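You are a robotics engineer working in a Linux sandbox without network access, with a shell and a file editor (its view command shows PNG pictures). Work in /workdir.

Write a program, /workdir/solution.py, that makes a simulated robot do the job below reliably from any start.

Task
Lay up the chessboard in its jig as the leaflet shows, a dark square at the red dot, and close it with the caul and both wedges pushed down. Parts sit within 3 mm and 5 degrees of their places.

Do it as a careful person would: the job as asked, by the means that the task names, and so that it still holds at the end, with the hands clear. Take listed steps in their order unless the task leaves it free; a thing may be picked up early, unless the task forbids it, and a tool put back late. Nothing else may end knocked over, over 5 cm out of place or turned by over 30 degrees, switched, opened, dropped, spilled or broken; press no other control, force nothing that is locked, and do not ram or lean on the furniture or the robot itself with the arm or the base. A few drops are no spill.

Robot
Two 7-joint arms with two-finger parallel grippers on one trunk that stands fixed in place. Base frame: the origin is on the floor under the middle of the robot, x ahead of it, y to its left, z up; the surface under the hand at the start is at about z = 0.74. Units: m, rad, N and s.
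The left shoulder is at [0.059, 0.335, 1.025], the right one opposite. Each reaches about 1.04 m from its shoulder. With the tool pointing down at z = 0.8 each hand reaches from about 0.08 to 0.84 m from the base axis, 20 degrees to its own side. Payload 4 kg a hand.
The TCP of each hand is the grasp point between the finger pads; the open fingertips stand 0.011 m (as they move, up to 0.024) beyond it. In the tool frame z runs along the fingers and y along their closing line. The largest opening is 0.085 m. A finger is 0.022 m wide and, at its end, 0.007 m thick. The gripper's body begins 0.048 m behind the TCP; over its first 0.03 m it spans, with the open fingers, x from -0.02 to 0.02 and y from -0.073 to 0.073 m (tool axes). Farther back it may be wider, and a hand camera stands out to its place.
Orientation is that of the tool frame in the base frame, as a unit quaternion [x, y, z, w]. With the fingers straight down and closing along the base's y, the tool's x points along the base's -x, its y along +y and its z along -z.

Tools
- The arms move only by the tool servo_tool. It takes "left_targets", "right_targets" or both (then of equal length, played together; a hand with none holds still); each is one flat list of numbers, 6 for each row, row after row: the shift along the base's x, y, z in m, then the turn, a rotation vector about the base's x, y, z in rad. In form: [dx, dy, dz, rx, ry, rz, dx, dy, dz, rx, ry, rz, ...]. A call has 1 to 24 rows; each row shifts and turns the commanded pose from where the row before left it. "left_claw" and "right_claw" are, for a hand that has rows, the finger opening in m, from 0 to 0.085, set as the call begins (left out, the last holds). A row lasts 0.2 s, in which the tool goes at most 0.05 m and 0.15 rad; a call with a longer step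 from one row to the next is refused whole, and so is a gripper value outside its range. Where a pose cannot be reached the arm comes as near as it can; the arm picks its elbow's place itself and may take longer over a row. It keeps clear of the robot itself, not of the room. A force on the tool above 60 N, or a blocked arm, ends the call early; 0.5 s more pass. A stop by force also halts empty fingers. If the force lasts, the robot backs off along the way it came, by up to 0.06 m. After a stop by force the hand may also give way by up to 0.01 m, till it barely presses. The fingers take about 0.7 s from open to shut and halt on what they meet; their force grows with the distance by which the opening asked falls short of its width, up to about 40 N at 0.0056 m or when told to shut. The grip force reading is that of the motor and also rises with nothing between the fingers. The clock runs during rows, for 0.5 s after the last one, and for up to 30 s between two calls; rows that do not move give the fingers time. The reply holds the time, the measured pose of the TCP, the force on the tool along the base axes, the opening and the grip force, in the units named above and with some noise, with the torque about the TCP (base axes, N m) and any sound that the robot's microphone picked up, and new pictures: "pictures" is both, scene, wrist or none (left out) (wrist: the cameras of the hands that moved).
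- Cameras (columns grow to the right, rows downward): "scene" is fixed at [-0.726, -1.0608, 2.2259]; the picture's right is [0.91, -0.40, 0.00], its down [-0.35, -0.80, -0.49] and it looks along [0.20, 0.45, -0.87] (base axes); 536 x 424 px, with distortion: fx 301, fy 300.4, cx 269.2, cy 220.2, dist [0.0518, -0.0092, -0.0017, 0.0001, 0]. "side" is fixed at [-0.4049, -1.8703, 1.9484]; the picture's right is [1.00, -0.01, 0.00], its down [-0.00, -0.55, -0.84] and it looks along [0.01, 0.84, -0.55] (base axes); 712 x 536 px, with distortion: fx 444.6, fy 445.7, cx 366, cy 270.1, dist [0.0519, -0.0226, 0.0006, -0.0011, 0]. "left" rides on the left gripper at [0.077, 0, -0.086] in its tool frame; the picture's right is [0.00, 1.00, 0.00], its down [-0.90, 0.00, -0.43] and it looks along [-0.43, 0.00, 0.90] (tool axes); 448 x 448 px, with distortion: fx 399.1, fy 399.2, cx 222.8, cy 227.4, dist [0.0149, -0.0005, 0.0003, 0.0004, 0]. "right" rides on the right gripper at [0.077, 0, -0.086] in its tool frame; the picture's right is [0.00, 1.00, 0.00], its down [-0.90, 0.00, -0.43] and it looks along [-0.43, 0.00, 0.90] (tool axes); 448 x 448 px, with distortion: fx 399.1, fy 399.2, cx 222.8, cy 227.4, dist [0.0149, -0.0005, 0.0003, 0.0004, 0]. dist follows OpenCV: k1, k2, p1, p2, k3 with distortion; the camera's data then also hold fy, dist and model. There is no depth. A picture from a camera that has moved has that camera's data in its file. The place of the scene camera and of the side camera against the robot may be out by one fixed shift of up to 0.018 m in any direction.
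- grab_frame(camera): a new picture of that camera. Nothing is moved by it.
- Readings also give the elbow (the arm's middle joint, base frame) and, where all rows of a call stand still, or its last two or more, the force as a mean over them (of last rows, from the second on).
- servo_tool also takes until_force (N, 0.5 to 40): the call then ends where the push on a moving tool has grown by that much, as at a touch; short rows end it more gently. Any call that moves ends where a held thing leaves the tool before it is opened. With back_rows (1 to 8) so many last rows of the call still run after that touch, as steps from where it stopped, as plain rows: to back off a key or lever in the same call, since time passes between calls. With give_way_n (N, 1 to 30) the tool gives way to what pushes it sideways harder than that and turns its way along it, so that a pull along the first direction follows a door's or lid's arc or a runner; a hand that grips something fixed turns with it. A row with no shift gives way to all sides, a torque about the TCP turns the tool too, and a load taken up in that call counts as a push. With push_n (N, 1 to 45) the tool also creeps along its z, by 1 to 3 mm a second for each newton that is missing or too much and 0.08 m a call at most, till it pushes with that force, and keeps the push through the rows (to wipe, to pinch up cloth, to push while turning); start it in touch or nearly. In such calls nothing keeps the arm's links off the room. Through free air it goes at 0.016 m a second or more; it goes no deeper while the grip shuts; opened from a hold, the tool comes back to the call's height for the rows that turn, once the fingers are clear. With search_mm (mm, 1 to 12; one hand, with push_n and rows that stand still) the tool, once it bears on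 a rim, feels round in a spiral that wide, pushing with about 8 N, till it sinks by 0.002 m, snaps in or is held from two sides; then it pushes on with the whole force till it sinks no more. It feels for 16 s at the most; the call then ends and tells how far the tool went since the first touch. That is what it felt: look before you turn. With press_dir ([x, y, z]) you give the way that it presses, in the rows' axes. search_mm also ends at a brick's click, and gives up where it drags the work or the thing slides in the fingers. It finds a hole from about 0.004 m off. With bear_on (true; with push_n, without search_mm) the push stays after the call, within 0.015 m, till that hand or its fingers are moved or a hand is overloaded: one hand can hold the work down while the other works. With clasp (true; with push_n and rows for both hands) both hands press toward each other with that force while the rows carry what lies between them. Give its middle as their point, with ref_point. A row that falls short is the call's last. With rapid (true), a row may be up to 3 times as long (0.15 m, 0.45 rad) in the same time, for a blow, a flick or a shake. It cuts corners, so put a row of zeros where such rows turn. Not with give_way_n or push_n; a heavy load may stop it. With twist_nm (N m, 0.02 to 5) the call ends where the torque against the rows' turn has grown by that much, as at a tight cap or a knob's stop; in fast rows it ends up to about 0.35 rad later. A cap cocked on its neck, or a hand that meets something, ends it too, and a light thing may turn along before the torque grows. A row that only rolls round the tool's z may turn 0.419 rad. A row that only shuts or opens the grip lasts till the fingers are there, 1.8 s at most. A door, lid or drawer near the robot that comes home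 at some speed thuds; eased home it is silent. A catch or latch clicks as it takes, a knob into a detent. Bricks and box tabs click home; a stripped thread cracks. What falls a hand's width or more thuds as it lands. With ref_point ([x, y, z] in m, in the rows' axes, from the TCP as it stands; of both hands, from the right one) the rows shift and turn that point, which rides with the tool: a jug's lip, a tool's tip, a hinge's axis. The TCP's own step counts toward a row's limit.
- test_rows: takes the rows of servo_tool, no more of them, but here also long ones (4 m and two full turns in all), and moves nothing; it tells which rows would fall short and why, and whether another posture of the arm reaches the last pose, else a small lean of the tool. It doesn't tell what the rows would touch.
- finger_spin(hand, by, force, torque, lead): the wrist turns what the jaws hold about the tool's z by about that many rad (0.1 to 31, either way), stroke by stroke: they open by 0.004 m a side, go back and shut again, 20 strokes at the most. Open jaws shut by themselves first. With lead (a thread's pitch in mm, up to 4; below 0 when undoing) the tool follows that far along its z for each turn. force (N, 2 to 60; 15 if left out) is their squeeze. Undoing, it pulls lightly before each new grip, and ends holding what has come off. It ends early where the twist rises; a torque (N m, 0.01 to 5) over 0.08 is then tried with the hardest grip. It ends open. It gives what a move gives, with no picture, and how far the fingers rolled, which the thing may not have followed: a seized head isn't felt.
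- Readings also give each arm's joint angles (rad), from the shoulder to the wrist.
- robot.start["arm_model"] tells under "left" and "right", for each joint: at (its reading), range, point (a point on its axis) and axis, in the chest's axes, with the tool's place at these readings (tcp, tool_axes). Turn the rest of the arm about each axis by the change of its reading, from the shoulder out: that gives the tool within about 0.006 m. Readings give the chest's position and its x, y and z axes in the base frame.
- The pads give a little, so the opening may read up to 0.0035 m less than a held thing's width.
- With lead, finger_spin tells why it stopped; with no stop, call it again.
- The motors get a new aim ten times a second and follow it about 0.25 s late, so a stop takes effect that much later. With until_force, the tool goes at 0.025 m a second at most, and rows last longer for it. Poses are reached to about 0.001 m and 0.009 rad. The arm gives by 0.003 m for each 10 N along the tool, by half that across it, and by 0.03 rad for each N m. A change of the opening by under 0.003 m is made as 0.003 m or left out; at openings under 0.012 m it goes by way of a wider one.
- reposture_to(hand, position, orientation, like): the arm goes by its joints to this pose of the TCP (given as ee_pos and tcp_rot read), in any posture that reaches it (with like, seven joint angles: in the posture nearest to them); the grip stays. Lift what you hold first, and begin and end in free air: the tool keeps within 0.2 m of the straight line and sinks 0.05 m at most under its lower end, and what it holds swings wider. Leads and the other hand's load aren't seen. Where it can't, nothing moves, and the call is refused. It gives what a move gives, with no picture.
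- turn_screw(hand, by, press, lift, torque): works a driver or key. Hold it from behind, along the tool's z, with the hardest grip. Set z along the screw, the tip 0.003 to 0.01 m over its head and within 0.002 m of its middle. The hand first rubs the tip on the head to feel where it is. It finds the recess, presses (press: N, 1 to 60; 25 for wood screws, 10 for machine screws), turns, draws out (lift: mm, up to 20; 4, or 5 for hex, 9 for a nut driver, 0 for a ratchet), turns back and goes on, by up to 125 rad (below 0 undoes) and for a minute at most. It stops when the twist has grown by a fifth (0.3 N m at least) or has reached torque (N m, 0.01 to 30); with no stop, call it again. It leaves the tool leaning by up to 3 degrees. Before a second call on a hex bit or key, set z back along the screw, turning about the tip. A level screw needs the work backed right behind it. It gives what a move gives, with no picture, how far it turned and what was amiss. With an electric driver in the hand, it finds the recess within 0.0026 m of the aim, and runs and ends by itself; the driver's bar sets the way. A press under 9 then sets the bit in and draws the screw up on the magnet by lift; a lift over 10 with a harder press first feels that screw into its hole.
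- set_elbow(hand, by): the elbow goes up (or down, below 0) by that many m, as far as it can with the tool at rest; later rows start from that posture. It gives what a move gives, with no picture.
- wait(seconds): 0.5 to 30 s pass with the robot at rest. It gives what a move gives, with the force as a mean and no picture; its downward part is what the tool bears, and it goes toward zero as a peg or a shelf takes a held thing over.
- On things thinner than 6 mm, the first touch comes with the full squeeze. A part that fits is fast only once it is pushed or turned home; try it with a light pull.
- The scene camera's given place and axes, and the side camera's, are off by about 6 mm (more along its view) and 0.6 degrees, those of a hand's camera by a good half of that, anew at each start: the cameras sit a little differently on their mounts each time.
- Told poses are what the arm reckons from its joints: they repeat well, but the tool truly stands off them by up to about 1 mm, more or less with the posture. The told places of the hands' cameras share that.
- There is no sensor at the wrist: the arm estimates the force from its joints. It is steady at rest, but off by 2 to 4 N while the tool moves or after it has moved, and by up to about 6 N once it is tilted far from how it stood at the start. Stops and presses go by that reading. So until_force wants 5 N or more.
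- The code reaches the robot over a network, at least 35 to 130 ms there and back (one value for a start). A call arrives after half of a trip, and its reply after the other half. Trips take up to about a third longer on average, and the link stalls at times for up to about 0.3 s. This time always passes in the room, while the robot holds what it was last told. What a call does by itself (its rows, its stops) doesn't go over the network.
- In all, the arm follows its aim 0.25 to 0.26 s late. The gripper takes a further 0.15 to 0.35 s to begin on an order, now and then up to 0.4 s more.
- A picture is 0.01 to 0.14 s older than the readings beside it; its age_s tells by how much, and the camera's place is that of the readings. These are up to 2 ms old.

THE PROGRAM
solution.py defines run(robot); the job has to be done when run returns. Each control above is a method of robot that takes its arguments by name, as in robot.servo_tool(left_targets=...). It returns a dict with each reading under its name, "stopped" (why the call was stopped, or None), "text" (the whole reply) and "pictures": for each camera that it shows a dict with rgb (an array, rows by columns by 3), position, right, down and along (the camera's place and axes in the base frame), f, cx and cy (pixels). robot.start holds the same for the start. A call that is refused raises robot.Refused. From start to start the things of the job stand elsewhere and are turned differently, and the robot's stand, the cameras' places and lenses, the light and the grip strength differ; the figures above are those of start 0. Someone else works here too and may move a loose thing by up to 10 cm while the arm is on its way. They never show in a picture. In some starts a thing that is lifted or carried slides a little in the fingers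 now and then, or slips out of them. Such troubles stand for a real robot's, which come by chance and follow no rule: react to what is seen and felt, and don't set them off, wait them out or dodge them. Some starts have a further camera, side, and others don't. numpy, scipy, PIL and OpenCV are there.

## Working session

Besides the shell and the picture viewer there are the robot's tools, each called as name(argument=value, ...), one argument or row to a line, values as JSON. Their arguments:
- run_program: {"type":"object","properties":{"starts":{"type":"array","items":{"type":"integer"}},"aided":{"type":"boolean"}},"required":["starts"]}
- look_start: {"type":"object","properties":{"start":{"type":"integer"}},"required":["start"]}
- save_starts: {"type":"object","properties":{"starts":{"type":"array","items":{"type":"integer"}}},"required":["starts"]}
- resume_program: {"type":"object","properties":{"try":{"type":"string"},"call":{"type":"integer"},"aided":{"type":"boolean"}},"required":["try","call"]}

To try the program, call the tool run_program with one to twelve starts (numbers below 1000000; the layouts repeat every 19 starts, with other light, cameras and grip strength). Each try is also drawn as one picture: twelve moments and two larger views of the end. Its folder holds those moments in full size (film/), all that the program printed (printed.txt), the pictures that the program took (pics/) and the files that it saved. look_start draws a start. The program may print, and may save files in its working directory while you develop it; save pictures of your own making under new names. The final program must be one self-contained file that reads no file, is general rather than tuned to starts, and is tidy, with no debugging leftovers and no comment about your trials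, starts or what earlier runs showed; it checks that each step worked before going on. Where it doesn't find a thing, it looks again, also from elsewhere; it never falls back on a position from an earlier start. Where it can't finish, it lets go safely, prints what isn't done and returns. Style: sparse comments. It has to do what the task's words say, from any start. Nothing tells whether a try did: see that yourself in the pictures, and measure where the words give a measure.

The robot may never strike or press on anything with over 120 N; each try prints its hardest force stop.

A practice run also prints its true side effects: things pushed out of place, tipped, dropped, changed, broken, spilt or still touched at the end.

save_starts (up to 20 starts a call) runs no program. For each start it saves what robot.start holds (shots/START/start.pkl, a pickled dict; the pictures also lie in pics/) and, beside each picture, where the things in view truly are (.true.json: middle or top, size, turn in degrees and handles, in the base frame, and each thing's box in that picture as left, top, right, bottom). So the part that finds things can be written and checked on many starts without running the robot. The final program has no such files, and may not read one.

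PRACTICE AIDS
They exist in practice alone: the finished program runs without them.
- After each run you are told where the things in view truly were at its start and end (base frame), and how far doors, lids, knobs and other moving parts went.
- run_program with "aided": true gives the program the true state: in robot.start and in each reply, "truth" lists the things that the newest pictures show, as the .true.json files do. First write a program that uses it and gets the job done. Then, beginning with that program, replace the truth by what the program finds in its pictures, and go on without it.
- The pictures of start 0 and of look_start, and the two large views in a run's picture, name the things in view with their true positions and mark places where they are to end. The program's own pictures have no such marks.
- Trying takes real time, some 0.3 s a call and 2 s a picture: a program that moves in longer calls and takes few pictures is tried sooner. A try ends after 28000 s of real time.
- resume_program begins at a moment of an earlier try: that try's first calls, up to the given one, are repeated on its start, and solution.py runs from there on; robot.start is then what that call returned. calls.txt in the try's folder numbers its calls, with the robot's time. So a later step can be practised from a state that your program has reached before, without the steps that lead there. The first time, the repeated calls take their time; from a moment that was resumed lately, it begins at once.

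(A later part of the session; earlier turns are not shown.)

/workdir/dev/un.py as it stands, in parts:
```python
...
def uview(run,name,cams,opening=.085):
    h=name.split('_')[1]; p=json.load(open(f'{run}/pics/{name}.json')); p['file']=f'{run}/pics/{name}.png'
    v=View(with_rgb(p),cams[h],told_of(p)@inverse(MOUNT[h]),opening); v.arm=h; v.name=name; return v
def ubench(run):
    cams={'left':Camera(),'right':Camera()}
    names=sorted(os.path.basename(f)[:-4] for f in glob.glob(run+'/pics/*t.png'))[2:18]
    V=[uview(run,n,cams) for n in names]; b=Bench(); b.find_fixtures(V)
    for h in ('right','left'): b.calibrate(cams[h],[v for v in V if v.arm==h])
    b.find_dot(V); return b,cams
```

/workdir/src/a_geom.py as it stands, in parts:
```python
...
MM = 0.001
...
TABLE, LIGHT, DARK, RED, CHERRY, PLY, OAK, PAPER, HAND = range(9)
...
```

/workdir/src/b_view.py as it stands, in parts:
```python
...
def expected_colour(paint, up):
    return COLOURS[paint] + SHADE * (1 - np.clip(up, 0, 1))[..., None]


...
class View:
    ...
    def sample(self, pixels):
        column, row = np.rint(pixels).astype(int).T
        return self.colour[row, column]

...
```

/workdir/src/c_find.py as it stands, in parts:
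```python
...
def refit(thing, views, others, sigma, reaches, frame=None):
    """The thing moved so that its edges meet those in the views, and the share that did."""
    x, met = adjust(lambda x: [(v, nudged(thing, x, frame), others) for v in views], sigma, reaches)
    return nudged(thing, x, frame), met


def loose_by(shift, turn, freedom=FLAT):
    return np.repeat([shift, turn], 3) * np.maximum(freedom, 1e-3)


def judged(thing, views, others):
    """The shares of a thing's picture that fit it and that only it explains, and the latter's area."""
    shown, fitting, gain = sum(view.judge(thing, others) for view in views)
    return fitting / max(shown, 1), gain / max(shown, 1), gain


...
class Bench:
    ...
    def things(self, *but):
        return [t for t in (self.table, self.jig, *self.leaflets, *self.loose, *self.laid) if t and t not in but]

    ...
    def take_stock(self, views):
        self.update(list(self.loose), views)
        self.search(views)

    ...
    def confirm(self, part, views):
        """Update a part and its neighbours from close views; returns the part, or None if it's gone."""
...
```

View /workdir/view/a.png

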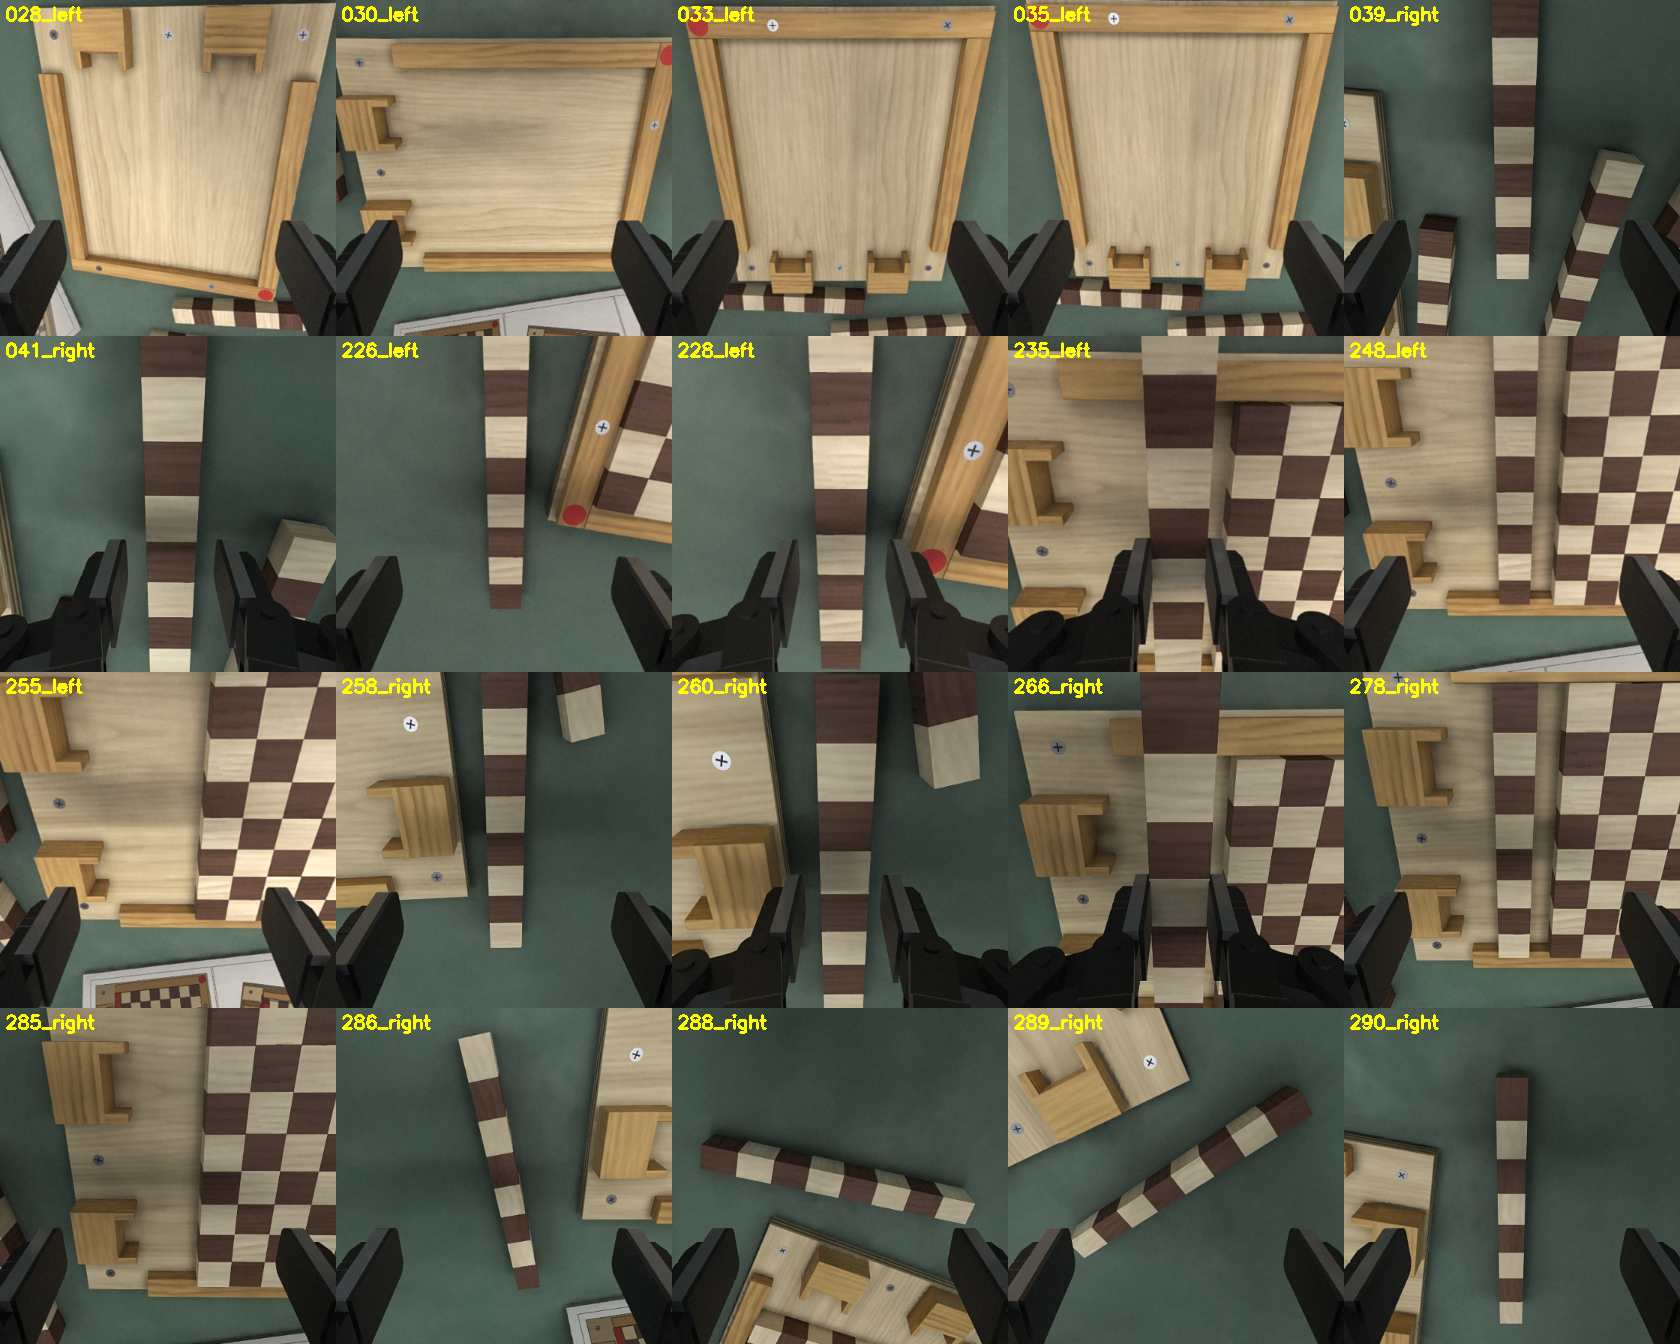

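```bash
cd /workdir && cmp solution.py dev/final_v3.py && python - <<'E'
import random,glob
used={int(d.split('start')[-1]) for d in glob.glob('/workdir/runs/0*')}
random.seed(77)
out=[]
for lay in [8,9,10,11,12,13,14,9,4,6,1,18]:
    while True:
        n=random.randrange(10000,999000)
        if n%19==lay and n not in used: out.append(n); break
print(out)
E
```

```text
[826546, 878417, 385444, 692257, 978531, 613542, 889974, 29725, 739047, 691530, 815006, 979829]
```

run_program(
  starts=[826546,878417,385444,692257,978531,613542,889974,29725,739047,691530,815006,979829],
)

```text
start 826546: the program ran to its end; ended at 740 s after 332 calls; force stops 0; side effects: none; picture: runs/030_start826546/film.png
truly, at the start (base frame, m): checkered strip middle [0.566, 0.156, 0.749], turned 80.0 degrees; checkered strip middle [0.602, 0.213, 0.749], turned -90.0 degrees; checkered strip middle [0.677, 0.259, 0.749], turned 92.0 degrees; checkered strip middle [0.598, 0.34, 0.749], turned -96.0 degrees; checkered strip middle [0.643, -0.205, 0.749], turned -74.0 degrees; checkered strip middle [0.709, -0.274, 0.749], turned -91.0 degrees; checkered strip middle [0.474, -0.325, 0.749], turned -116.0 degrees; checkered strip middle [0.676, -0.524, 0.749], turned -83.0 degrees; red caul middle [0.697, 0.454, 0.755], turned 53.0 degrees; cherry wedge middle [0.463, -0.414, 0.761], turned -94.0 degrees; cherry wedge middle [0.668, -0.376, 0.761], turned -147.0 degrees; leaflet middle [0.865, -0.005, 0.873], turned -92.0 degrees; pointed oak bar middle [0.545, 0.549, 0.749], turned 1.0 degrees
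truly, at the end (base frame, m): checkered strip middle [0.605, -0.02, 0.761], turned -90.0 degrees; checkered strip middle [0.605, -0.092, 0.761], turned 90.0 degrees; checkered strip middle [0.604, -0.068, 0.761], turned -90.0 degrees; checkered strip middle [0.605, 0.004, 0.761], turned 90.0 degrees; checkered strip middle [0.605, 0.052, 0.761], turned 90.0 degrees; checkered strip middle [0.605, 0.028, 0.761], turned -90.0 degrees; checkered strip middle [0.604, -0.044, 0.761], turned 90.0 degrees; checkered strip middle [0.606, 0.076, 0.761], turned -90.0 degrees; red caul middle [0.604, -0.112, 0.767], turned 90.0 degrees; cherry wedge middle [0.658, -0.131, 0.773], turned -90.0 degrees; cherry wedge middle [0.553, -0.131, 0.773], turned -90.0 degrees; pointed oak bar middle [0.545, 0.549, 0.749], turned 1.0 degrees; pointed oak bar middle [0.545, 0.596, 0.749], turned 5.0 degrees; pointed oak bar middle [0.545, 0.643, 0.749], turned -2.0 degrees; pointed oak bar middle [0.66, 0.549, 0.749], turned 3.0 degrees; pointed oak bar middle [0.66, 0.596, 0.749], turned -5.0 degrees

start 878417: the program ran to its end; ended at 836 s after 358 calls; force stops 0; side effects: none; picture: runs/030_start878417/film.png
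truly, at the start (base frame, m): checkered strip middle [0.632, 0.095, 0.749], turned -86.0 degrees; checkered strip middle [0.631, 0.152, 0.749], turned 96.0 degrees; checkered strip middle [0.608, 0.221, 0.749], turned 80.0 degrees; checkered strip middle [0.647, 0.315, 0.749], turned -88.0 degrees; checkered strip middle [0.7, -0.28, 0.749], turned 91.0 degrees; checkered strip middle [0.617, -0.332, 0.749], turned 94.0 degrees; checkered strip middle [0.45, -0.436, 0.749], turned 63.0 degrees; checkered strip middle [0.874, -0.459, 0.749], turned 21.0 degrees; red caul middle [0.72, 0.39, 0.755], turned 82.0 degrees; cherry wedge middle [0.545, -0.598, 0.761], turned 1.0 degrees; cherry wedge middle [0.663, -0.54, 0.761], turned 79.0 degrees
truly, at the end (base frame, m): checkered strip middle [0.655, -0.118, 0.761], turned -90.0 degrees; checkered strip middle [0.654, -0.07, 0.761], turned -90.0 degrees; checkered strip middle [0.654, -0.022, 0.761], turned -90.0 degrees; checkered strip middle [0.654, -0.094, 0.761], turned 90.0 degrees; checkered strip middle [0.655, 0.002, 0.761], turned 90.0 degrees; checkered strip middle [0.656, 0.026, 0.761], turned -90.0 degrees; checkered strip middle [0.655, -0.046, 0.761], turned 90.0 degrees; checkered strip middle [0.656, -0.142, 0.761], turned 90.0 degrees; red caul middle [0.654, -0.162, 0.767], turned 90.0 degrees; cherry wedge middle [0.706, -0.181, 0.773], turned -90.0 degrees; cherry wedge middle [0.603, -0.181, 0.773], turned -90.0 degrees; pointed oak bar middle [0.595, 0.499, 0.749], turned 1.0 degrees; pointed oak bar middle [0.595, 0.546, 0.749], turned 5.0 degrees; pointed oak bar middle [0.595, 0.593, 0.749], turned -2.0 degrees; pointed oak bar middle [0.595, 0.64, 0.749], turned 5.0 degrees; pointed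 oak bar middle [0.71, 0.499, 0.749], turned 3.0 degrees
Setback with 3 of 11 parts laid: the strip has moved.

start 385444: the program ran to its end; ended at 757 s after 339 calls; force stops 0; side effects: none; picture: runs/030_start385444/film.png
truly, at the start (base frame, m): checkered strip middle [0.559, 0.103, 0.749], turned -81.0 degrees; checkered strip middle [0.616, 0.166, 0.749], turned -93.0 degrees; checkered strip middle [0.59, 0.217, 0.749], turned 89.0 degrees; checkered strip middle [0.651, 0.322, 0.749], turned -109.0 degrees; checkered strip middle [0.609, -0.274, 0.749], turned 86.0 degrees; checkered strip middle [0.582, -0.33, 0.749], turned 95.0 degrees; checkered strip middle [0.582, -0.393, 0.749], turned -93.0 degrees; checkered strip middle [0.601, -0.438, 0.749], turned -90.0 degrees; red caul middle [0.478, 0.399, 0.755], turned 85.0 degrees; cherry wedge middle [0.563, -0.536, 0.761], turned 164.0 degrees; cherry wedge middle [0.673, -0.485, 0.761], turned -152.0 degrees
truly, at the end (base frame, m): checkered strip middle [0.605, -0.046, 0.761], turned 90.0 degrees; checkered strip middle [0.605, -0.07, 0.761], turned -90.0 degrees; checkered strip middle [0.604, -0.022, 0.761], turned -90.0 degrees; checkered strip middle [0.605, -0.094, 0.761], turned 90.0 degrees; checkered strip middle [0.604, 0.002, 0.761], turned 90.0 degrees; checkered strip middle [0.605, 0.026, 0.761], turned -90.0 degrees; checkered strip middle [0.606, -0.142, 0.761], turned 90.0 degrees; checkered strip middle [0.605, -0.118, 0.761], turned -90.0 degrees; red caul middle [0.604, -0.162, 0.767], turned -90.0 degrees; cherry wedge middle [0.656, -0.18, 0.773], turned -90.0 degrees; cherry wedge middle [0.553, -0.181, 0.773], turned -90.0 degrees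; pointed oak bar middle [0.545, 0.499, 0.749], turned 1.0 degrees; pointed oak bar middle [0.545, 0.546, 0.749], turned 5.0 degrees; pointed oak bar middle [0.545, 0.593, 0.749], turned -2.0 degrees; pointed oak bar middle [0.66, 0.499, 0.749], turned 3.0 degrees; pointed oak bar middle [0.545, 0.64, 0.749], turned 5.0 degrees
Setback with 6 of 11 parts laid: the strip has moved.

start 692257: the program ran to its end; ended at 862 s after 378 calls; force stops 0; side effects: none; picture: runs/030_start692257/film.png
truly, at the start (base frame, m): checkered strip middle [0.685, 0.109, 0.749], turned 83.0 degrees; checkered strip middle [0.596, 0.173, 0.749], turned -88.0 degrees; checkered strip middle [0.612, 0.262, 0.749], turned 74.0 degrees; checkered strip middle [0.389, 0.007, 0.749], turned -149.0 degrees; checkered strip middle [0.577, -0.253, 0.749], turned 86.0 degrees; checkered strip middle [0.592, -0.307, 0.749], turned -95.0 degrees; checkered strip middle [0.605, -0.366, 0.749], turned 86.0 degrees; checkered strip middle [0.663, -0.522, 0.749], turned -171.0 degrees; red caul middle [0.422, 0.346, 0.755], turned -178.0 degrees; cherry wedge middle [0.382, -0.507, 0.761], turned -94.0 degrees; cherry wedge middle [0.571, -0.567, 0.761], turned -23.0 degrees
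truly, at the end (base frame, m): checkered strip middle [0.605, -0.118, 0.761], turned -90.0 degrees; checkered strip middle [0.605, -0.046, 0.761], turned 90.0 degrees; checkered strip middle [0.605, -0.094, 0.761], turned 90.0 degrees; checkered strip middle [0.605, -0.022, 0.761], turned -90.0 degrees; checkered strip middle [0.605, -0.142, 0.761], turned 90.0 degrees; checkered strip middle [0.605, 0.002, 0.761], turned 90.0 degrees; checkered strip middle [0.605, 0.026, 0.761], turned -90.0 degrees; checkered strip middle [0.605, -0.07, 0.761], turned -90.0 degrees; red caul middle [0.604, -0.162, 0.767], turned -90.0 degrees; cherry wedge middle [0.553, -0.181, 0.773], turned -91.0 degrees; cherry wedge middle [0.656, -0.181, 0.773], turned -90.0 degrees; pointed oak bar middle [0.545, 0.499, 0.749], turned 1.0 degrees; pointed oak bar middle [0.545, 0.546, 0.749], turned 5.0 degrees; pointed oak bar middle [0.545, 0.593, 0.749], turned -2.0 degrees; pointed oak bar middle [0.66, 0.499, 0.749], turned 3.0 degrees; pointed oak bar middle [0.545, 0.64, 0.749], turned 5.0 degrees
Setback with 2 of 11 parts laid: stopped in row 12 (right hand): the held thing left the tool; the commanded pose is now the measured one.
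Setback with 3 of 11 parts laid: stopped in row 4 (left hand): the held thing left the tool; the commanded pose is now the measured one.
Setback with 6 of 11 parts laid: stopped in row 5 (left hand): the held thing left the tool; the commanded pose is now the measured one.
Setback with 8 of 11 parts laid: the caul has moved.

start 978531: the program ran to its end; ended at 759 s after 336 calls; force stops 0; side effects: none; picture: runs/030_start978531/film.png
truly, at the start (base frame, m): checkered strip middle [0.546, 0.064, 0.749], turned -89.0 degrees; checkered strip middle [0.571, 0.112, 0.749], turned -89.0 degrees; checkered strip middle [0.579, 0.158, 0.749], turned 90.0 degrees; checkered strip middle [0.559, 0.233, 0.749], turned -88.0 degrees; checkered strip middle [0.521, -0.336, 0.749], turned -88.0 degrees; checkered strip middle [0.752, -0.408, 0.749], turned -93.0 degrees; checkered strip middle [0.484, -0.623, 0.749], turned -78.0 degrees; checkered strip middle [0.585, -0.473, 0.749], turned -93.0 degrees; red caul middle [0.526, 0.294, 0.755], turned 81.0 degrees; cherry wedge middle [0.542, -0.416, 0.761], turned -67.0 degrees; cherry wedge middle [0.578, -0.528, 0.761], turned 29.0 degrees
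truly, at the end (base frame, m): checkered strip middle [0.605, -0.072, 0.761], turned -90.0 degrees; checkered strip middle [0.605, -0.192, 0.761], turned 90.0 degrees; checkered strip middle [0.605, -0.168, 0.761], turned -90.0 degrees; checkered strip middle [0.605, -0.048, 0.761], turned 90.0 degrees; checkered strip middle [0.605, -0.024, 0.761], turned -90.0 degrees; checkered strip middle [0.605, -0.144, 0.761], turned 90.0 degrees; checkered strip middle [0.605, -0.096, 0.761], turned 90.0 degrees; checkered strip middle [0.605, -0.12, 0.761], turned -90.0 degrees; red caul middle [0.604, -0.212, 0.767], turned -90.0 degrees; cherry wedge middle [0.552, -0.232, 0.773], turned -90.0 degrees; cherry wedge middle [0.658, -0.232, 0.773], turned -90.0 degrees; pointed oak bar middle [0.545, 0.449, 0.749], turned 1.0 degrees; pointed oak bar middle [0.545, 0.496, 0.749], turned 5.0 degrees; pointed oak bar middle [0.545, 0.543, 0.749], turned -2.0 degrees; pointed oak bar middle [0.545, 0.59, 0.749], turned 5.0 degrees; pointed oak bar middle [0.66, 0.449, 0.749], turned 3.0 degrees

start 613542: the program ran to its end; ended at 753 s after 332 calls; force stops 0; side effects: none; picture: runs/030_start613542/film.png
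truly, at the start (base frame, m): checkered strip middle [0.616, 0.168, 0.749], turned -95.0 degrees; checkered strip middle [0.574, 0.226, 0.749], turned 89.0 degrees; checkered strip middle [0.656, 0.27, 0.749], turned 90.0 degrees; checkered strip middle [0.729, 0.347, 0.749], turned 87.0 degrees; checkered strip middle [0.495, -0.034, 0.749], turned -7.0 degrees; checkered strip middle [0.605, -0.215, 0.749], turned 93.0 degrees; checkered strip middle [0.48, -0.307, 0.749], turned 74.0 degrees; checkered strip middle [0.603, -0.536, 0.749], turned 146.0 degrees; red caul middle [0.657, 0.452, 0.755], turned 69.0 degrees; cherry wedge middle [0.505, -0.415, 0.761], turned -77.0 degrees; cherry wedge middle [0.696, -0.312, 0.761], turned -177.0 degrees
truly, at the end (base frame, m): checkered strip middle [0.654, 0.052, 0.761], turned 90.0 degrees; checkered strip middle [0.655, -0.068, 0.761], turned -90.0 degrees; checkered strip middle [0.655, -0.092, 0.761], turned 90.0 degrees; checkered strip middle [0.655, -0.02, 0.761], turned -90.0 degrees; checkered strip middle [0.655, 0.076, 0.761], turned -90.0 degrees; checkered strip middle [0.655, 0.004, 0.761], turned 90.0 degrees; checkered strip middle [0.656, 0.028, 0.761], turned -90.0 degrees; checkered strip middle [0.654, -0.044, 0.761], turned 90.0 degrees; red caul middle [0.654, -0.112, 0.767], turned 90.0 degrees; cherry wedge middle [0.707, -0.132, 0.773], turned -90.0 degrees; cherry wedge middle [0.603, -0.131, 0.773], turned -90.0 degrees; pointed oak bar middle [0.595, 0.549, 0.749], turned 1.0 degrees; pointed oak bar middle [0.595, 0.596, 0.749], turned 5.0 degrees; pointed oak bar middle [0.595, 0.643, 0.749], turned -2.0 degrees; pointed oak bar middle [0.71, 0.549, 0.749], turned 3.0 degrees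; pointed oak bar middle [0.595, 0.69, 0.749], turned 5.0 degrees

start 889974: the program ran to its end; ended at 736 s after 320 calls; force stops 0; side effects: none; picture: runs/030_start889974/film.png
truly, at the start (base frame, m): checkered strip middle [0.607, 0.267, 0.749], turned -83.0 degrees; checkered strip middle [0.423, 0.168, 0.749], turned -25.0 degrees; checkered strip middle [0.624, 0.365, 0.749], turned -96.0 degrees; checkered strip middle [0.612, 0.428, 0.749], turned -85.0 degrees; checkered strip middle [0.399, -0.16, 0.749], turned 147.0 degrees; checkered strip middle [0.575, -0.157, 0.749], turned -99.0 degrees; checkered strip middle [0.686, -0.437, 0.749], turned -119.0 degrees; checkered strip middle [0.711, -0.246, 0.749], turned -85.0 degrees; red caul middle [0.59, 0.522, 0.755], turned -122.0 degrees; cherry wedge middle [0.464, -0.284, 0.761], turned 28.0 degrees; cherry wedge middle [0.715, -0.328, 0.761], turned -123.0 degrees
truly, at the end (base frame, m): checkered strip middle [0.605, 0.152, 0.761], turned 90.0 degrees; checkered strip middle [0.605, 0.176, 0.761], turned -90.0 degrees; checkered strip middle [0.606, 0.128, 0.761], turned -90.0 degrees; checkered strip middle [0.605, 0.104, 0.761], turned 90.0 degrees; checkered strip middle [0.605, 0.08, 0.761], turned -90.0 degrees; checkered strip middle [0.605, 0.056, 0.761], turned 90.0 degrees; checkered strip middle [0.605, 0.008, 0.761], turned 90.0 degrees; checkered strip middle [0.605, 0.032, 0.761], turned -90.0 degrees; red caul middle [0.604, -0.012, 0.767], turned 90.0 degrees; cherry wedge middle [0.657, -0.031, 0.773], turned -90.0 degrees; cherry wedge middle [0.553, -0.031, 0.773], turned -90.0 degrees; pointed oak bar middle [0.545, 0.649, 0.749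], turned 1.0 degrees; pointed oak bar middle [0.545, 0.696, 0.749], turned 5.0 degrees; pointed oak bar middle [0.66, 0.649, 0.749], turned 3.0 degrees; pointed oak bar middle [0.545, 0.743, 0.749], turned -2.0 degrees

start 29725: the program ran to its end; ended at 800 s after 348 calls; force stops 0; side effects: none; picture: runs/030_start29725/film.png
truly, at the start (base frame, m): checkered strip middle [0.632, 0.095, 0.749], turned -86.0 degrees; checkered strip middle [0.631, 0.152, 0.749], turned 96.0 degrees; checkered strip middle [0.608, 0.221, 0.749], turned 80.0 degrees; checkered strip middle [0.647, 0.314, 0.749], turned -88.0 degrees; checkered strip middle [0.7, -0.281, 0.749], turned 91.0 degrees; checkered strip middle [0.617, -0.332, 0.749], turned 94.0 degrees; checkered strip middle [0.45, -0.436, 0.749], turned 63.0 degrees; checkered strip middle [0.874, -0.46, 0.749], turned 21.0 degrees; red caul middle [0.72, 0.39, 0.755], turned 82.0 degrees; cherry wedge middle [0.545, -0.598, 0.761], turned 1.0 degrees; cherry wedge middle [0.663, -0.541, 0.761], turned 79.0 degrees
truly, at the end (base frame, m): checkered strip middle [0.655, -0.118, 0.761], turned -90.0 degrees; checkered strip middle [0.654, -0.07, 0.761], turned -90.0 degrees; checkered strip middle [0.655, -0.022, 0.761], turned -90.0 degrees; checkered strip middle [0.654, -0.094, 0.761], turned 90.0 degrees; checkered strip middle [0.655, 0.002, 0.761], turned 90.0 degrees; checkered strip middle [0.655, 0.026, 0.761], turned -90.0 degrees; checkered strip middle [0.655, -0.046, 0.761], turned 90.0 degrees; checkered strip middle [0.655, -0.142, 0.761], turned 90.0 degrees; red caul middle [0.654, -0.162, 0.767], turned 90.0 degrees; cherry wedge middle [0.706, -0.181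, 0.773], turned -90.0 degrees; cherry wedge middle [0.603, -0.181, 0.773], turned -90.0 degrees; pointed oak bar middle [0.595, 0.499, 0.749], turned 1.0 degrees; pointed oak bar middle [0.595, 0.546, 0.749], turned 5.0 degrees; pointed oak bar middle [0.595, 0.593, 0.749], turned -2.0 degrees; pointed oak bar middle [0.595, 0.64, 0.749], turned 5.0 degrees; pointed oak bar middle [0.71, 0.499, 0.749], turned 3.0 degrees
Setback with 5 of 11 parts laid: the strip has moved.

start 739047: the program ran to its end; ended at 867 s after 383 calls; force stops 0; side effects: none; picture: runs/030_start739047/film.png
truly, at the start (base frame, m): checkered strip middle [0.496, -0.086, 0.749], turned -164.0 degrees; checkered strip middle [0.649, 0.12, 0.749], turned -71.0 degrees; checkered strip middle [0.576, 0.196, 0.749], turned 93.0 degrees; checkered strip middle [0.754, 0.416, 0.749], turned 79.0 degrees; checkered strip middle [0.64, -0.276, 0.749], turned -91.0 degrees; checkered strip middle [0.64, -0.335, 0.749], turned 90.0 degrees; checkered strip middle [0.659, -0.383, 0.749], turned -91.0 degrees; checkered strip middle [0.802, -0.524, 0.749], turned -148.0 degrees; red caul middle [0.492, 0.296, 0.755], turned 96.0 degrees; cherry wedge middle [0.512, -0.393, 0.761], turned 115.0 degrees; cherry wedge middle [0.628, -0.477, 0.761], turned 139.0 degrees
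truly, at the end (base frame, m): checkered strip middle [0.655, -0.07, 0.761], turned -90.0 degrees; checkered strip middle [0.655, 0.002, 0.761], turned 90.0 degrees; checkered strip middle [0.656, -0.118, 0.761], turned -90.0 degrees; checkered strip middle [0.655, -0.094, 0.761], turned 90.0 degrees; checkered strip middle [0.655, -0.046, 0.761], turned 90.0 degrees; checkered strip middle [0.655, 0.026, 0.761], turned -90.0 degrees; checkered strip middle [0.655, -0.022, 0.761], turned -90.0 degrees; checkered strip middle [0.655, -0.142, 0.761], turned 90.0 degrees; red caul middle [0.654, -0.162, 0.767], turned -90.0 degrees; cherry wedge middle [0.707, -0.182, 0.773], turned -90.0 degrees; cherry wedge middle [0.602, -0.18, 0.773], turned -90.0 degrees; pointed oak bar middle [0.595, 0.499, 0.749], turned 1.0 degrees; pointed oak bar middle [0.595, 0.546, 0.749], turned 5.0 degrees; pointed oak bar middle [0.595, 0.593, 0.749], turned -2.0 degrees; pointed oak bar middle [0.595, 0.64, 0.749], turned 5.0 degrees; pointed oak bar middle [0.71, 0.499, 0.749], turned 3.0 degrees
Setback with 7 of 11 parts laid: stopped in row 21 (right hand): the held thing left the tool; the commanded pose is now the measured one.
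Setback with 10 of 11 parts laid: stopped in row 18 (right hand): the held thing left the tool; the commanded pose is now the measured one.

start 691530: the program ran to its end; ended at 855 s after 360 calls; force stops 0; side effects: none; picture: runs/030_start691530/film.png
truly, at the start (base frame, m): checkered strip middle [0.694, 0.158, 0.749], turned -85.0 degrees; checkered strip middle [0.605, 0.217, 0.749], turned -88.0 degrees; checkered strip middle [0.642, 0.273, 0.749], turned 85.0 degrees; checkered strip middle [0.776, 0.351, 0.749], turned -96.0 degrees; checkered strip middle [0.487, -0.218, 0.749], turned -169.0 degrees; checkered strip middle [0.764, -0.262, 0.749], turned -79.0 degrees; checkered strip middle [0.598, -0.329, 0.749], turned -13.0 degrees; checkered strip middle [0.879, -0.384, 0.749], turned -111.0 degrees; red caul middle [0.732, 0.444, 0.755], turned 73.0 degrees; cherry wedge middle [0.39, -0.441, 0.761], turned 117.0 degrees; cherry wedge middle [0.678, -0.352, 0.761], turned -164.0 degrees
truly, at the end (base frame, m): checkered strip middle [0.655, 0.076, 0.761], turned -90.0 degrees; checkered strip middle [0.655, 0.052, 0.761], turned 90.0 degrees; checkered strip middle [0.655, -0.02, 0.761], turned -90.0 degrees; checkered strip middle [0.655, -0.068, 0.761], turned -90.0 degrees; checkered strip middle [0.656, 0.004, 0.761], turned 90.0 degrees; checkered strip middle [0.655, -0.044, 0.761], turned 90.0 degrees; checkered strip middle [0.656, 0.028, 0.761], turned -90.0 degrees; checkered strip middle [0.655, -0.092, 0.761], turned 90.0 degrees; red caul middle [0.654, -0.112, 0.767], turned 90.0 degrees; cherry wedge middle [0.706, -0.131, 0.773], turned -90.0 degrees; cherry wedge middle [0.603, -0.131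, 0.773], turned -90.0 degrees; pointed oak bar middle [0.595, 0.549, 0.749], turned 1.0 degrees; pointed oak bar middle [0.595, 0.596, 0.749], turned 5.0 degrees; pointed oak bar middle [0.595, 0.643, 0.749], turned -2.0 degrees; pointed oak bar middle [0.71, 0.549, 0.749], turned 3.0 degrees; pointed oak bar middle [0.595, 0.69, 0.749], turned 5.0 degrees
Setback with 3 of 11 parts laid: the strip has moved.

start 815006: the program ran to its end; ended at 771 s after 339 calls; force stops 0; side effects: none; picture: runs/030_start815006/film.png
truly, at the start (base frame, m): checkered strip middle [0.572, 0.094, 0.749], turned 78.0 degrees; checkered strip middle [0.786, 0.148, 0.749], turned -84.0 degrees; checkered strip middle [0.588, 0.257, 0.749], turned 69.0 degrees; checkered strip middle [0.718, 0.405, 0.749], turned 96.0 degrees; checkered strip middle [0.651, -0.29, 0.749], turned 92.0 degrees; checkered strip middle [0.435, -0.179, 0.749], turned -173.0 degrees; checkered strip middle [0.619, -0.376, 0.749], turned -95.0 degrees; checkered strip middle [0.54, -0.447, 0.749], turned -95.0 degrees; red caul middle [0.426, 0.217, 0.755], turned 168.0 degrees; cherry wedge middle [0.521, -0.534, 0.761], turned -60.0 degrees; cherry wedge middle [0.844, -0.467, 0.761], turned -69.0 degrees; leaflet middle [0.875, -0.152, 0.873], turned -93.0 degrees
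truly, at the end (base frame, m): checkered strip middle [0.605, -0.142, 0.761], turned 90.0 degrees; checkered strip middle [0.605, -0.118, 0.761], turned -90.0 degrees; checkered strip middle [0.604, -0.094, 0.761], turned 90.0 degrees; checkered strip middle [0.605, -0.07, 0.761], turned -90.0 degrees; checkered strip middle [0.605, 0.002, 0.761], turned 90.0 degrees; checkered strip middle [0.605, -0.046, 0.761], turned 90.0 degrees; checkered strip middle [0.605, -0.022, 0.761], turned -90.0 degrees; checkered strip middle [0.605, 0.026, 0.761], turned -90.0 degrees; red caul middle [0.604, -0.162, 0.767], turned 90.0 degrees; cherry wedge middle [0.656, -0.181, 0.773], turned -90.0 degrees; cherry wedge middle [0.552, -0.181, 0.773], turned -90.0 degrees; pointed oak bar middle [0.545, 0.499, 0.749], turned 1.0 degrees; pointed oak bar middle [0.545, 0.546, 0.749], turned 5.0 degrees; pointed oak bar middle [0.545, 0.593, 0.749], turned -2.0 degrees; pointed oak bar middle [0.66, 0.499, 0.749], turned 3.0 degrees; pointed oak bar middle [0.545, 0.64, 0.749], turned 5.0 degrees

start 979829: the program ran to its end; ended at 1586 s after 549 calls; force stops 0; side effects: none; picture: runs/030_start979829/film.png
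truly, at the start (base frame, m): checkered strip middle [0.495, 0.24, 0.749], turned -73.0 degrees; checkered strip middle [0.776, 0.255, 0.749], turned -89.0 degrees; checkered strip middle [0.5, 0.436, 0.749], turned -84.0 degrees; checkered strip middle [0.582, 0.315, 0.749], turned -93.0 degrees; checkered strip middle [0.336, -0.359, 0.749], turned 27.0 degrees; checkered strip middle [0.455, -0.152, 0.749], turned 61.0 degrees; checkered strip middle [0.598, -0.25, 0.749], turned -98.0 degrees; checkered strip middle [0.571, -0.324, 0.749], turned 77.0 degrees; red caul middle [0.667, 0.506, 0.755], turned -101.0 degrees; cherry wedge middle [0.568, -0.412, 0.761], turned 95.0 degrees; cherry wedge middle [0.756, -0.342, 0.761], turned 59.0 degrees; leaflet middle [0.868, -0.028, 0.873], turned -100.0 degrees; pointed oak bar middle [0.545, 0.599, 0.749], turned 1.0 degrees
truly, at the end (base frame, m): checkered strip middle [0.605, 0.054, 0.761], turned 90.0 degrees; checkered strip middle [0.605, -0.042, 0.761], turned 90.0 degrees; checkered strip middle [0.605, 0.102, 0.761], turned 90.0 degrees; checkered strip middle [0.604, 0.078, 0.761], turned -90.0 degrees; checkered strip middle [0.605, -0.018, 0.761], turned -90.0 degrees; checkered strip middle [0.606, 0.006, 0.761], turned 90.0 degrees; checkered strip middle [0.606, 0.03, 0.761], turned -90.0 degrees; checkered strip middle [0.606, 0.126, 0.761], turned -90.0 degrees; red caul middle [0.605, -0.062, 0.767], turned -90.0 degrees; cherry wedge middle [0.656, -0.082, 0.773], turned -90.0 degrees; cherry wedge middle [0.556, 0.0, 0.78], turned -38.0 degrees; pointed oak bar middle [0.545, 0.599, 0.749], turned 1.0 degrees; pointed oak bar middle [0.545, 0.646, 0.749], turned 5.0 degrees; pointed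 oak bar middle [0.66, 0.599, 0.749], turned 3.0 degrees; pointed oak bar middle [0.545, 0.693, 0.749], turned -2.0 degrees; pointed oak bar middle [0.66, 0.646, 0.749], turned -5.0 degrees
Setback with 5 of 11 parts laid: stopped in row 16 (right hand): the held thing left the tool; the commanded pose is now the measured one.
Setback with 5 of 11 parts laid: stopped in row 7 (right hand): the held thing left the tool; the commanded pose is now the measured one.
Setback with 10 of 11 parts laid: stopped in row 24 (right hand): the held thing left the tool; the commanded pose is now the measured one.
Setback with 10 of 11 parts laid: the wedge has moved.
Setback with 10 of 11 parts laid: the wedge has moved.
Setback with 10 of 11 parts laid: the wedge has moved.
Setback with 10 of 11 parts laid: the wedge has moved.
Setback with 10 of 11 parts laid: the wedge has moved.
Setback with 10 of 11 parts laid: the wedge has moved.
Setback with 10 of 11 parts laid: the wedge has moved.
Setback with 10 of 11 parts laid: the wedge has moved.
Setback with 10 of 11 parts laid: the wedge has moved.
Setback with 10 of 11 parts laid: the wedge has moved.
Not done: the wedge has moved; still to lay: wedge.
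```

```bash
cd /workdir; cat dev/un.py; R=runs/030_start979829; grep -n wait $R/calls.txt | tr '\n' ';' | cut -c1-900; echo; ls $R/pics/*.png | xargs -n1 basename | sed 's/.png//' | awk -F_ '$1>360' | tr '\n' ' '; python - <<'E'
import cv2,glob,os,numpy as np
R='/workdir/runs/030_start979829/pics/'
fs=sorted(glob.glob(R+'*t.png'))
n=lambda f:int(os.path.basename(f)[:3])
sel=[f for f in fs if n(f)>=385][:20]
T=[]
for f in sel:
    im=cv2.resize(cv2.imread(f),(336,336)); cv2.putText(im,os.path.basename(f)[:-4],(5,20),0,.6,(0,255,255),2); T.append(im)
while len(T)%5: T.append(T[0]*0)
cv2.imwrite('/workdir/view/a.png',np.vstack([np.hstack(T[i:i+5]) for i in range(0,len(T),5)]))
E
```

```text
# harness for unaided runs: views from the pictures' json files
exec(open('/workdir/dev/hb.py').read())
def told_of(p):
    T=pose(p['position']); T[:3,:3]=Rotation.from_matrix(np.array([p[k] for k in ('right','down','along')]).T).as_matrix(); return T
_s=start_of(0); MOUNT={h:inverse(tool_of(_s,h))@told_of(_s['pictures'][h]) for h in ('left','right')}
def uview(run,name,cams,opening=.085):
    h=name.split('_')[1]; p=json.load(open(f'{run}/pics/{name}.json')); p['file']=f'{run}/pics/{name}.png'
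    v=View(with_rgb(p),cams[h],told_of(p)@inverse(MOUNT[h]),opening); v.arm=h; v.name=name; return v
def ubench(run):
    cams={'left':Camera(),'right':Camera()}
    names=sorted(os.path.basename(f)[:-4] for f in glob.glob(run+'/pics/*t.png'))[2:18]
    V=[uview(run,n,cams) for n in names]; b=Bench(); b.find_fixtures(V)
    for h in ('right','left'): b.calibrate(cams[h],[v for v in V if v.arm==h])
    b.find_dot(V); return b,cams
168:168 397.8 s wait;170:170 399.9 s wait;185:185 437.6 s wait;187:187 439.6 s wait;349:349 800.1 s wait;351:351 802.2 s wait;362:362 851.9 s wait;365:365 855.8 s wait;377:377 911.5 s wait;380:380 915.6 s wait;405:405 1018.7 s wait;408:408 1022.6 s wait;421:421 1079.9 s wait;424:424 1083.9 s wait;438:438 1140.0 s wait;441:441 1143.8 s wait;466:466 1258.8 s wait;469:469 1262.9 s wait;482:482 1323.5 s wait;485:485 1327.6 s wait;498:498 1391.3 s wait;501:501 1395.2 s wait;526:526 1506.9 s wait;529:529 1510.8 s wait;543:543 1574.8 s wait;547:547 1583.9 s wait;

365_right 377_right 384_right 385_right 387_right 398_right 400_right 401_right 402_right 405_left 407_left 414_left 416_right 417_right 419_right 422_left 424_left 434_left 435_left 436_left 437_left 438_right 439_right 441_right 442_right 443_left 444_left 446_right 447_right 449_right 452_left 454_left 460_left 462_right 463_right 465_right 469_left 471_left 477_left 479_right 480_right 482_right 485_left 487_left 489_left 499_left 500_left 501_left 502_left 503_right 504_right 505_right 506_right 507_left 509_left 511_right 512_right 514_right 516_left 519_left 525_left 527_right 528_right 530_right 533_left 535_left 542_left 544_right 545_right 547_right 549_left 552_left 563_left 564_left 565_left 566_left 567_right 568_right 569_right 570_right 571_left 572_left 574_right 575_right 578_right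 580_left 582_left 588_left 590_right 591_right 593_right 595_right 598_left 600_left 
```

View /workdir/view/a.png

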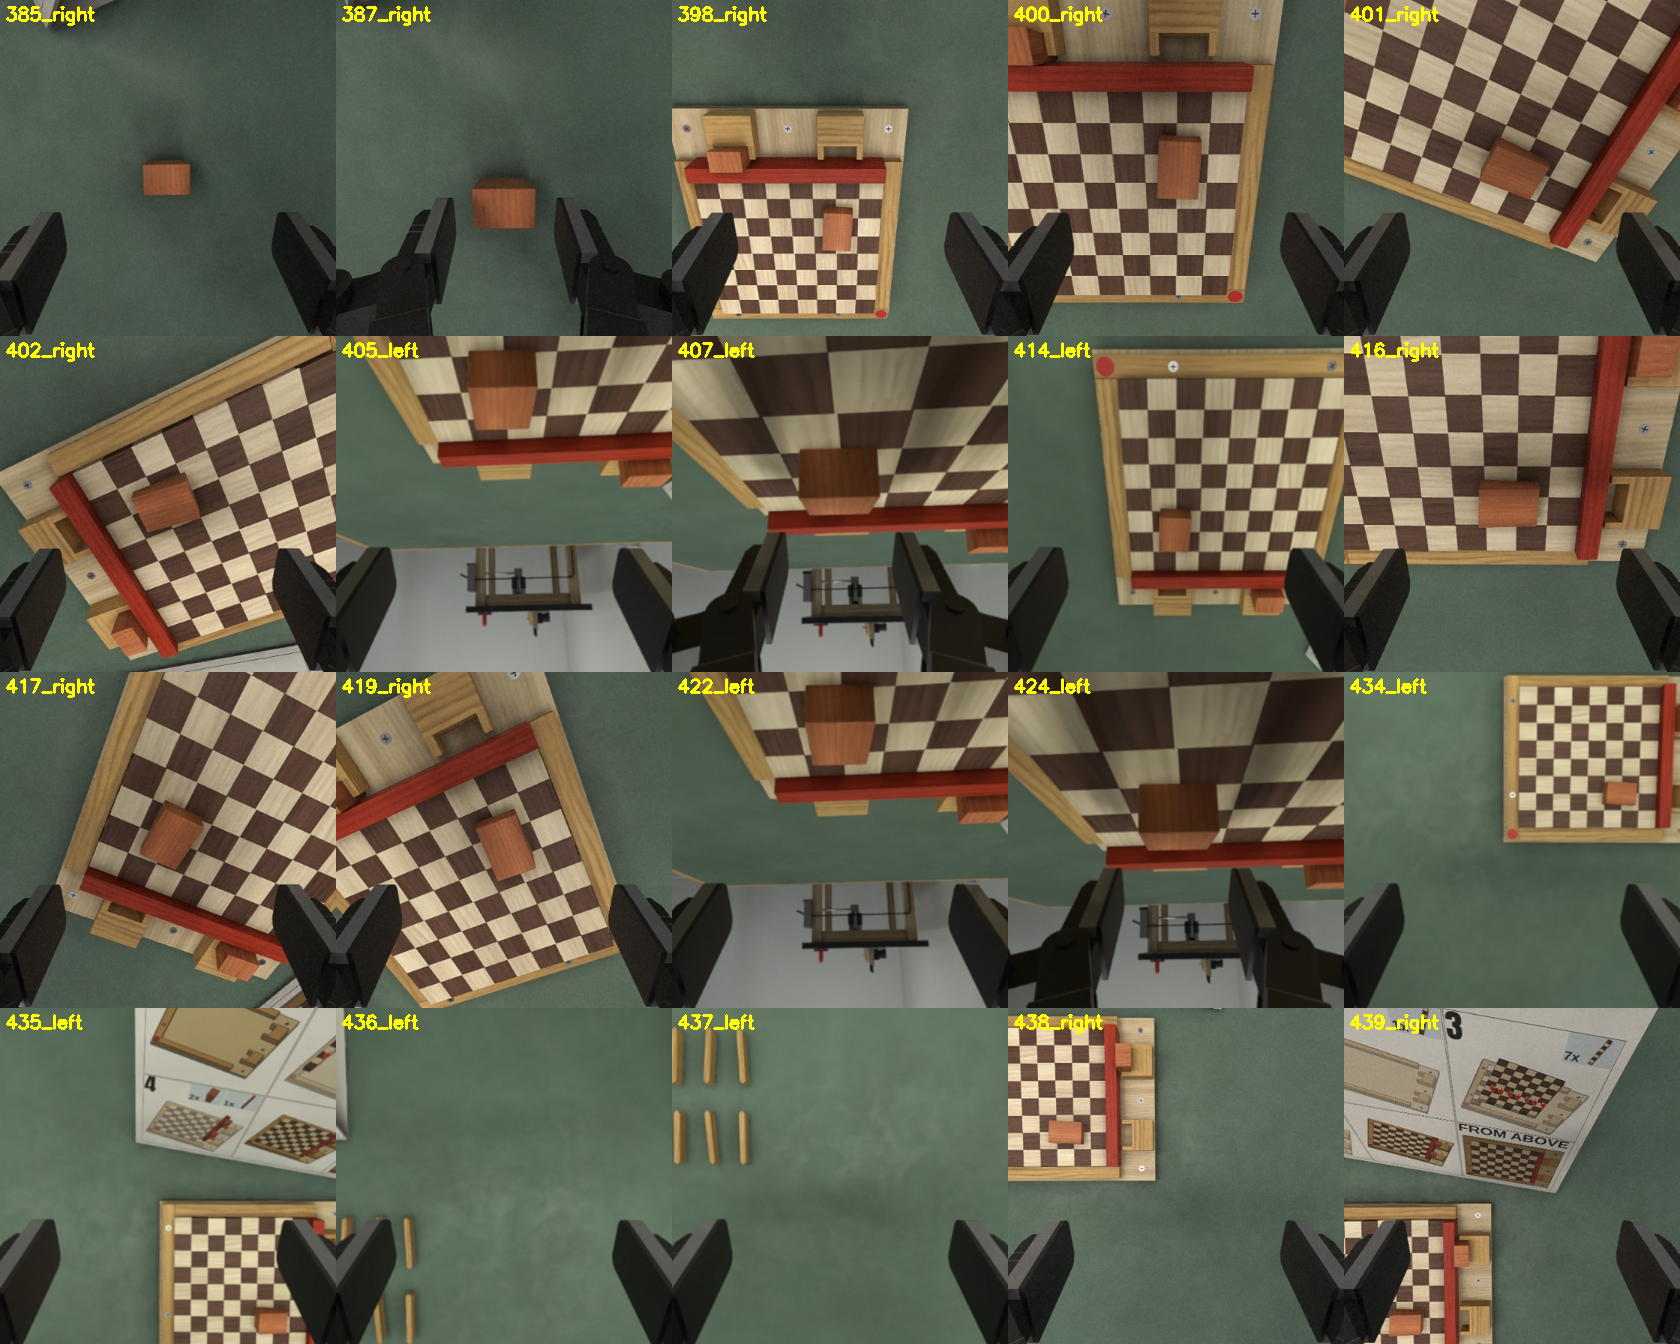

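```bash
cd /workdir && cat dev/hb.py; cat > dev/t30.py <<'E'
exec(open('/workdir/dev/un.py').read())
run='/workdir/runs/030_start979829'
b,cams=ubench(run); b.done=10
V=lambda n,o=.085: uview(run,n,cams,o)
b.take_stock([V('398_right')]); p=b.loose[0]; print(p.middle,p.T[:3,:3].round(2))
p=b.confirm(p,[V('400_right'),V('401_right'),V('402_right')]); print(p.middle,p.T[:3,:3].round(2))
p=b.confirm(p,[V('405_left')]); print(p.middle,p.T[:3,:3].round(2))
v=V('407_left',.044)
seen,met=refit(p,[v],b.things(p),loose_by(2*MM,.02),(4,2))
print(met,judged(seen,[v],b.things(p)),(seen.middle-p.middle)*1000)
for px in [(220,165),(220,215),(220,120),(280,120),(150,120)]: print(px,v.sample(np.array([px])).round(2))
print(expected_colour(np.array([CHERRY]),np.array([0.])))
E
python dev/t30.py
```

```text
# harness: rebuild a calibrated bench from a run's log
exec(open('/workdir/dev/layouts.py').read().split("if __name__")[0])
import re
VERB=[False]
def say(*a):
    if VERB[0]: print(*a)
def rundir(run): return run if os.path.isdir(run) else sorted(glob.glob(f'/workdir/runs/{run}*'))[-1]
def bench_of(run):
    run=rundir(run); log=load_run(run); said=open(run+'/said.txt').read()
    n=int(re.findall(r'\[(\d+)\] found',said)[0])
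    cache=f'/tmp/hb_{os.path.basename(run)}.pkl'
    if os.path.exists(cache): J,C,d,LF,CL=pickle.load(open(cache,'rb'))
    else:
        V,cams=views_of(log,first=max(1,n-21),last=n); b=Bench(); b.find_fixtures(list(V.values()))
        for h in ('right','left'): b.calibrate(cams[h],[v for v in V.values() if v.arm==h])
        b.find_dot(list(V.values())); b.search(list(V.values())); b.map_clutter(list(V.values()))
        J,C,d,LF,CL=b.jig.T,{h:(c.cast,c.error) for h,c in cams.items()},b.dark_end,[t.T for t in b.leaflets],b.clutter; pickle.dump((J,C,d,LF,CL),open(cache,'wb'))
    b=Bench(); b.jig=Thing('jig',J); b.dark_end=d; b.leaflets=[Thing('leaflet',T) for T in LF]; b.clutter=CL; cams={h:Camera() for h in C}
    for h in C: cams[h].cast,cams[h].error=C[h]
    return b,cams,log
def truth_at(log,i,span=0):
    seen={}
    for r in log[max(i-span,0):i+1]:
        for t in r[2].get('truth',[]): seen[(t['name'],tuple(t['centre']))]=t
    return list(seen.values())
def show(p): return p and (p.kind[0],(p.middle*1000).round().astype(int).tolist(),round(heading(p.T[:3,0])/DEG),p.T[2,:3].round(2).tolist())
[0.5567 0.0005 0.7794] [[ 1.    0.02  0.05]
 [-0.05 -0.02  1.  ]
 [ 0.02 -1.   -0.02]]
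[0.5566 0.0003 0.7794] [[ 1.    0.02  0.05]
 [-0.05 -0.02  1.  ]
 [ 0.02 -1.   -0.02]]
[ 0.557  -0.0014  0.7794] [[ 1.    0.02  0.05]
 [-0.05 -0.02  1.  ]
 [ 0.02 -1.   -0.02]]
0.9906542056074766 (np.float64(0.29187491477602456), np.float64(0.29187491477602456), np.float64(2480.644900681433)) [-0.4512 -1.3115  0.    ]
(220, 165) [[-0.29  0.7  -0.41]]
(220, 215) [[ 0.12  0.62 -0.25]]
(220, 120) [[ 0.75  0.24 -0.05]]
(280, 120) [[-0.41  0.48 -0.06]]
(150, 120) [[ 0.71  0.24 -0.06]]
[[-0.6   0.64 -0.32]]
```

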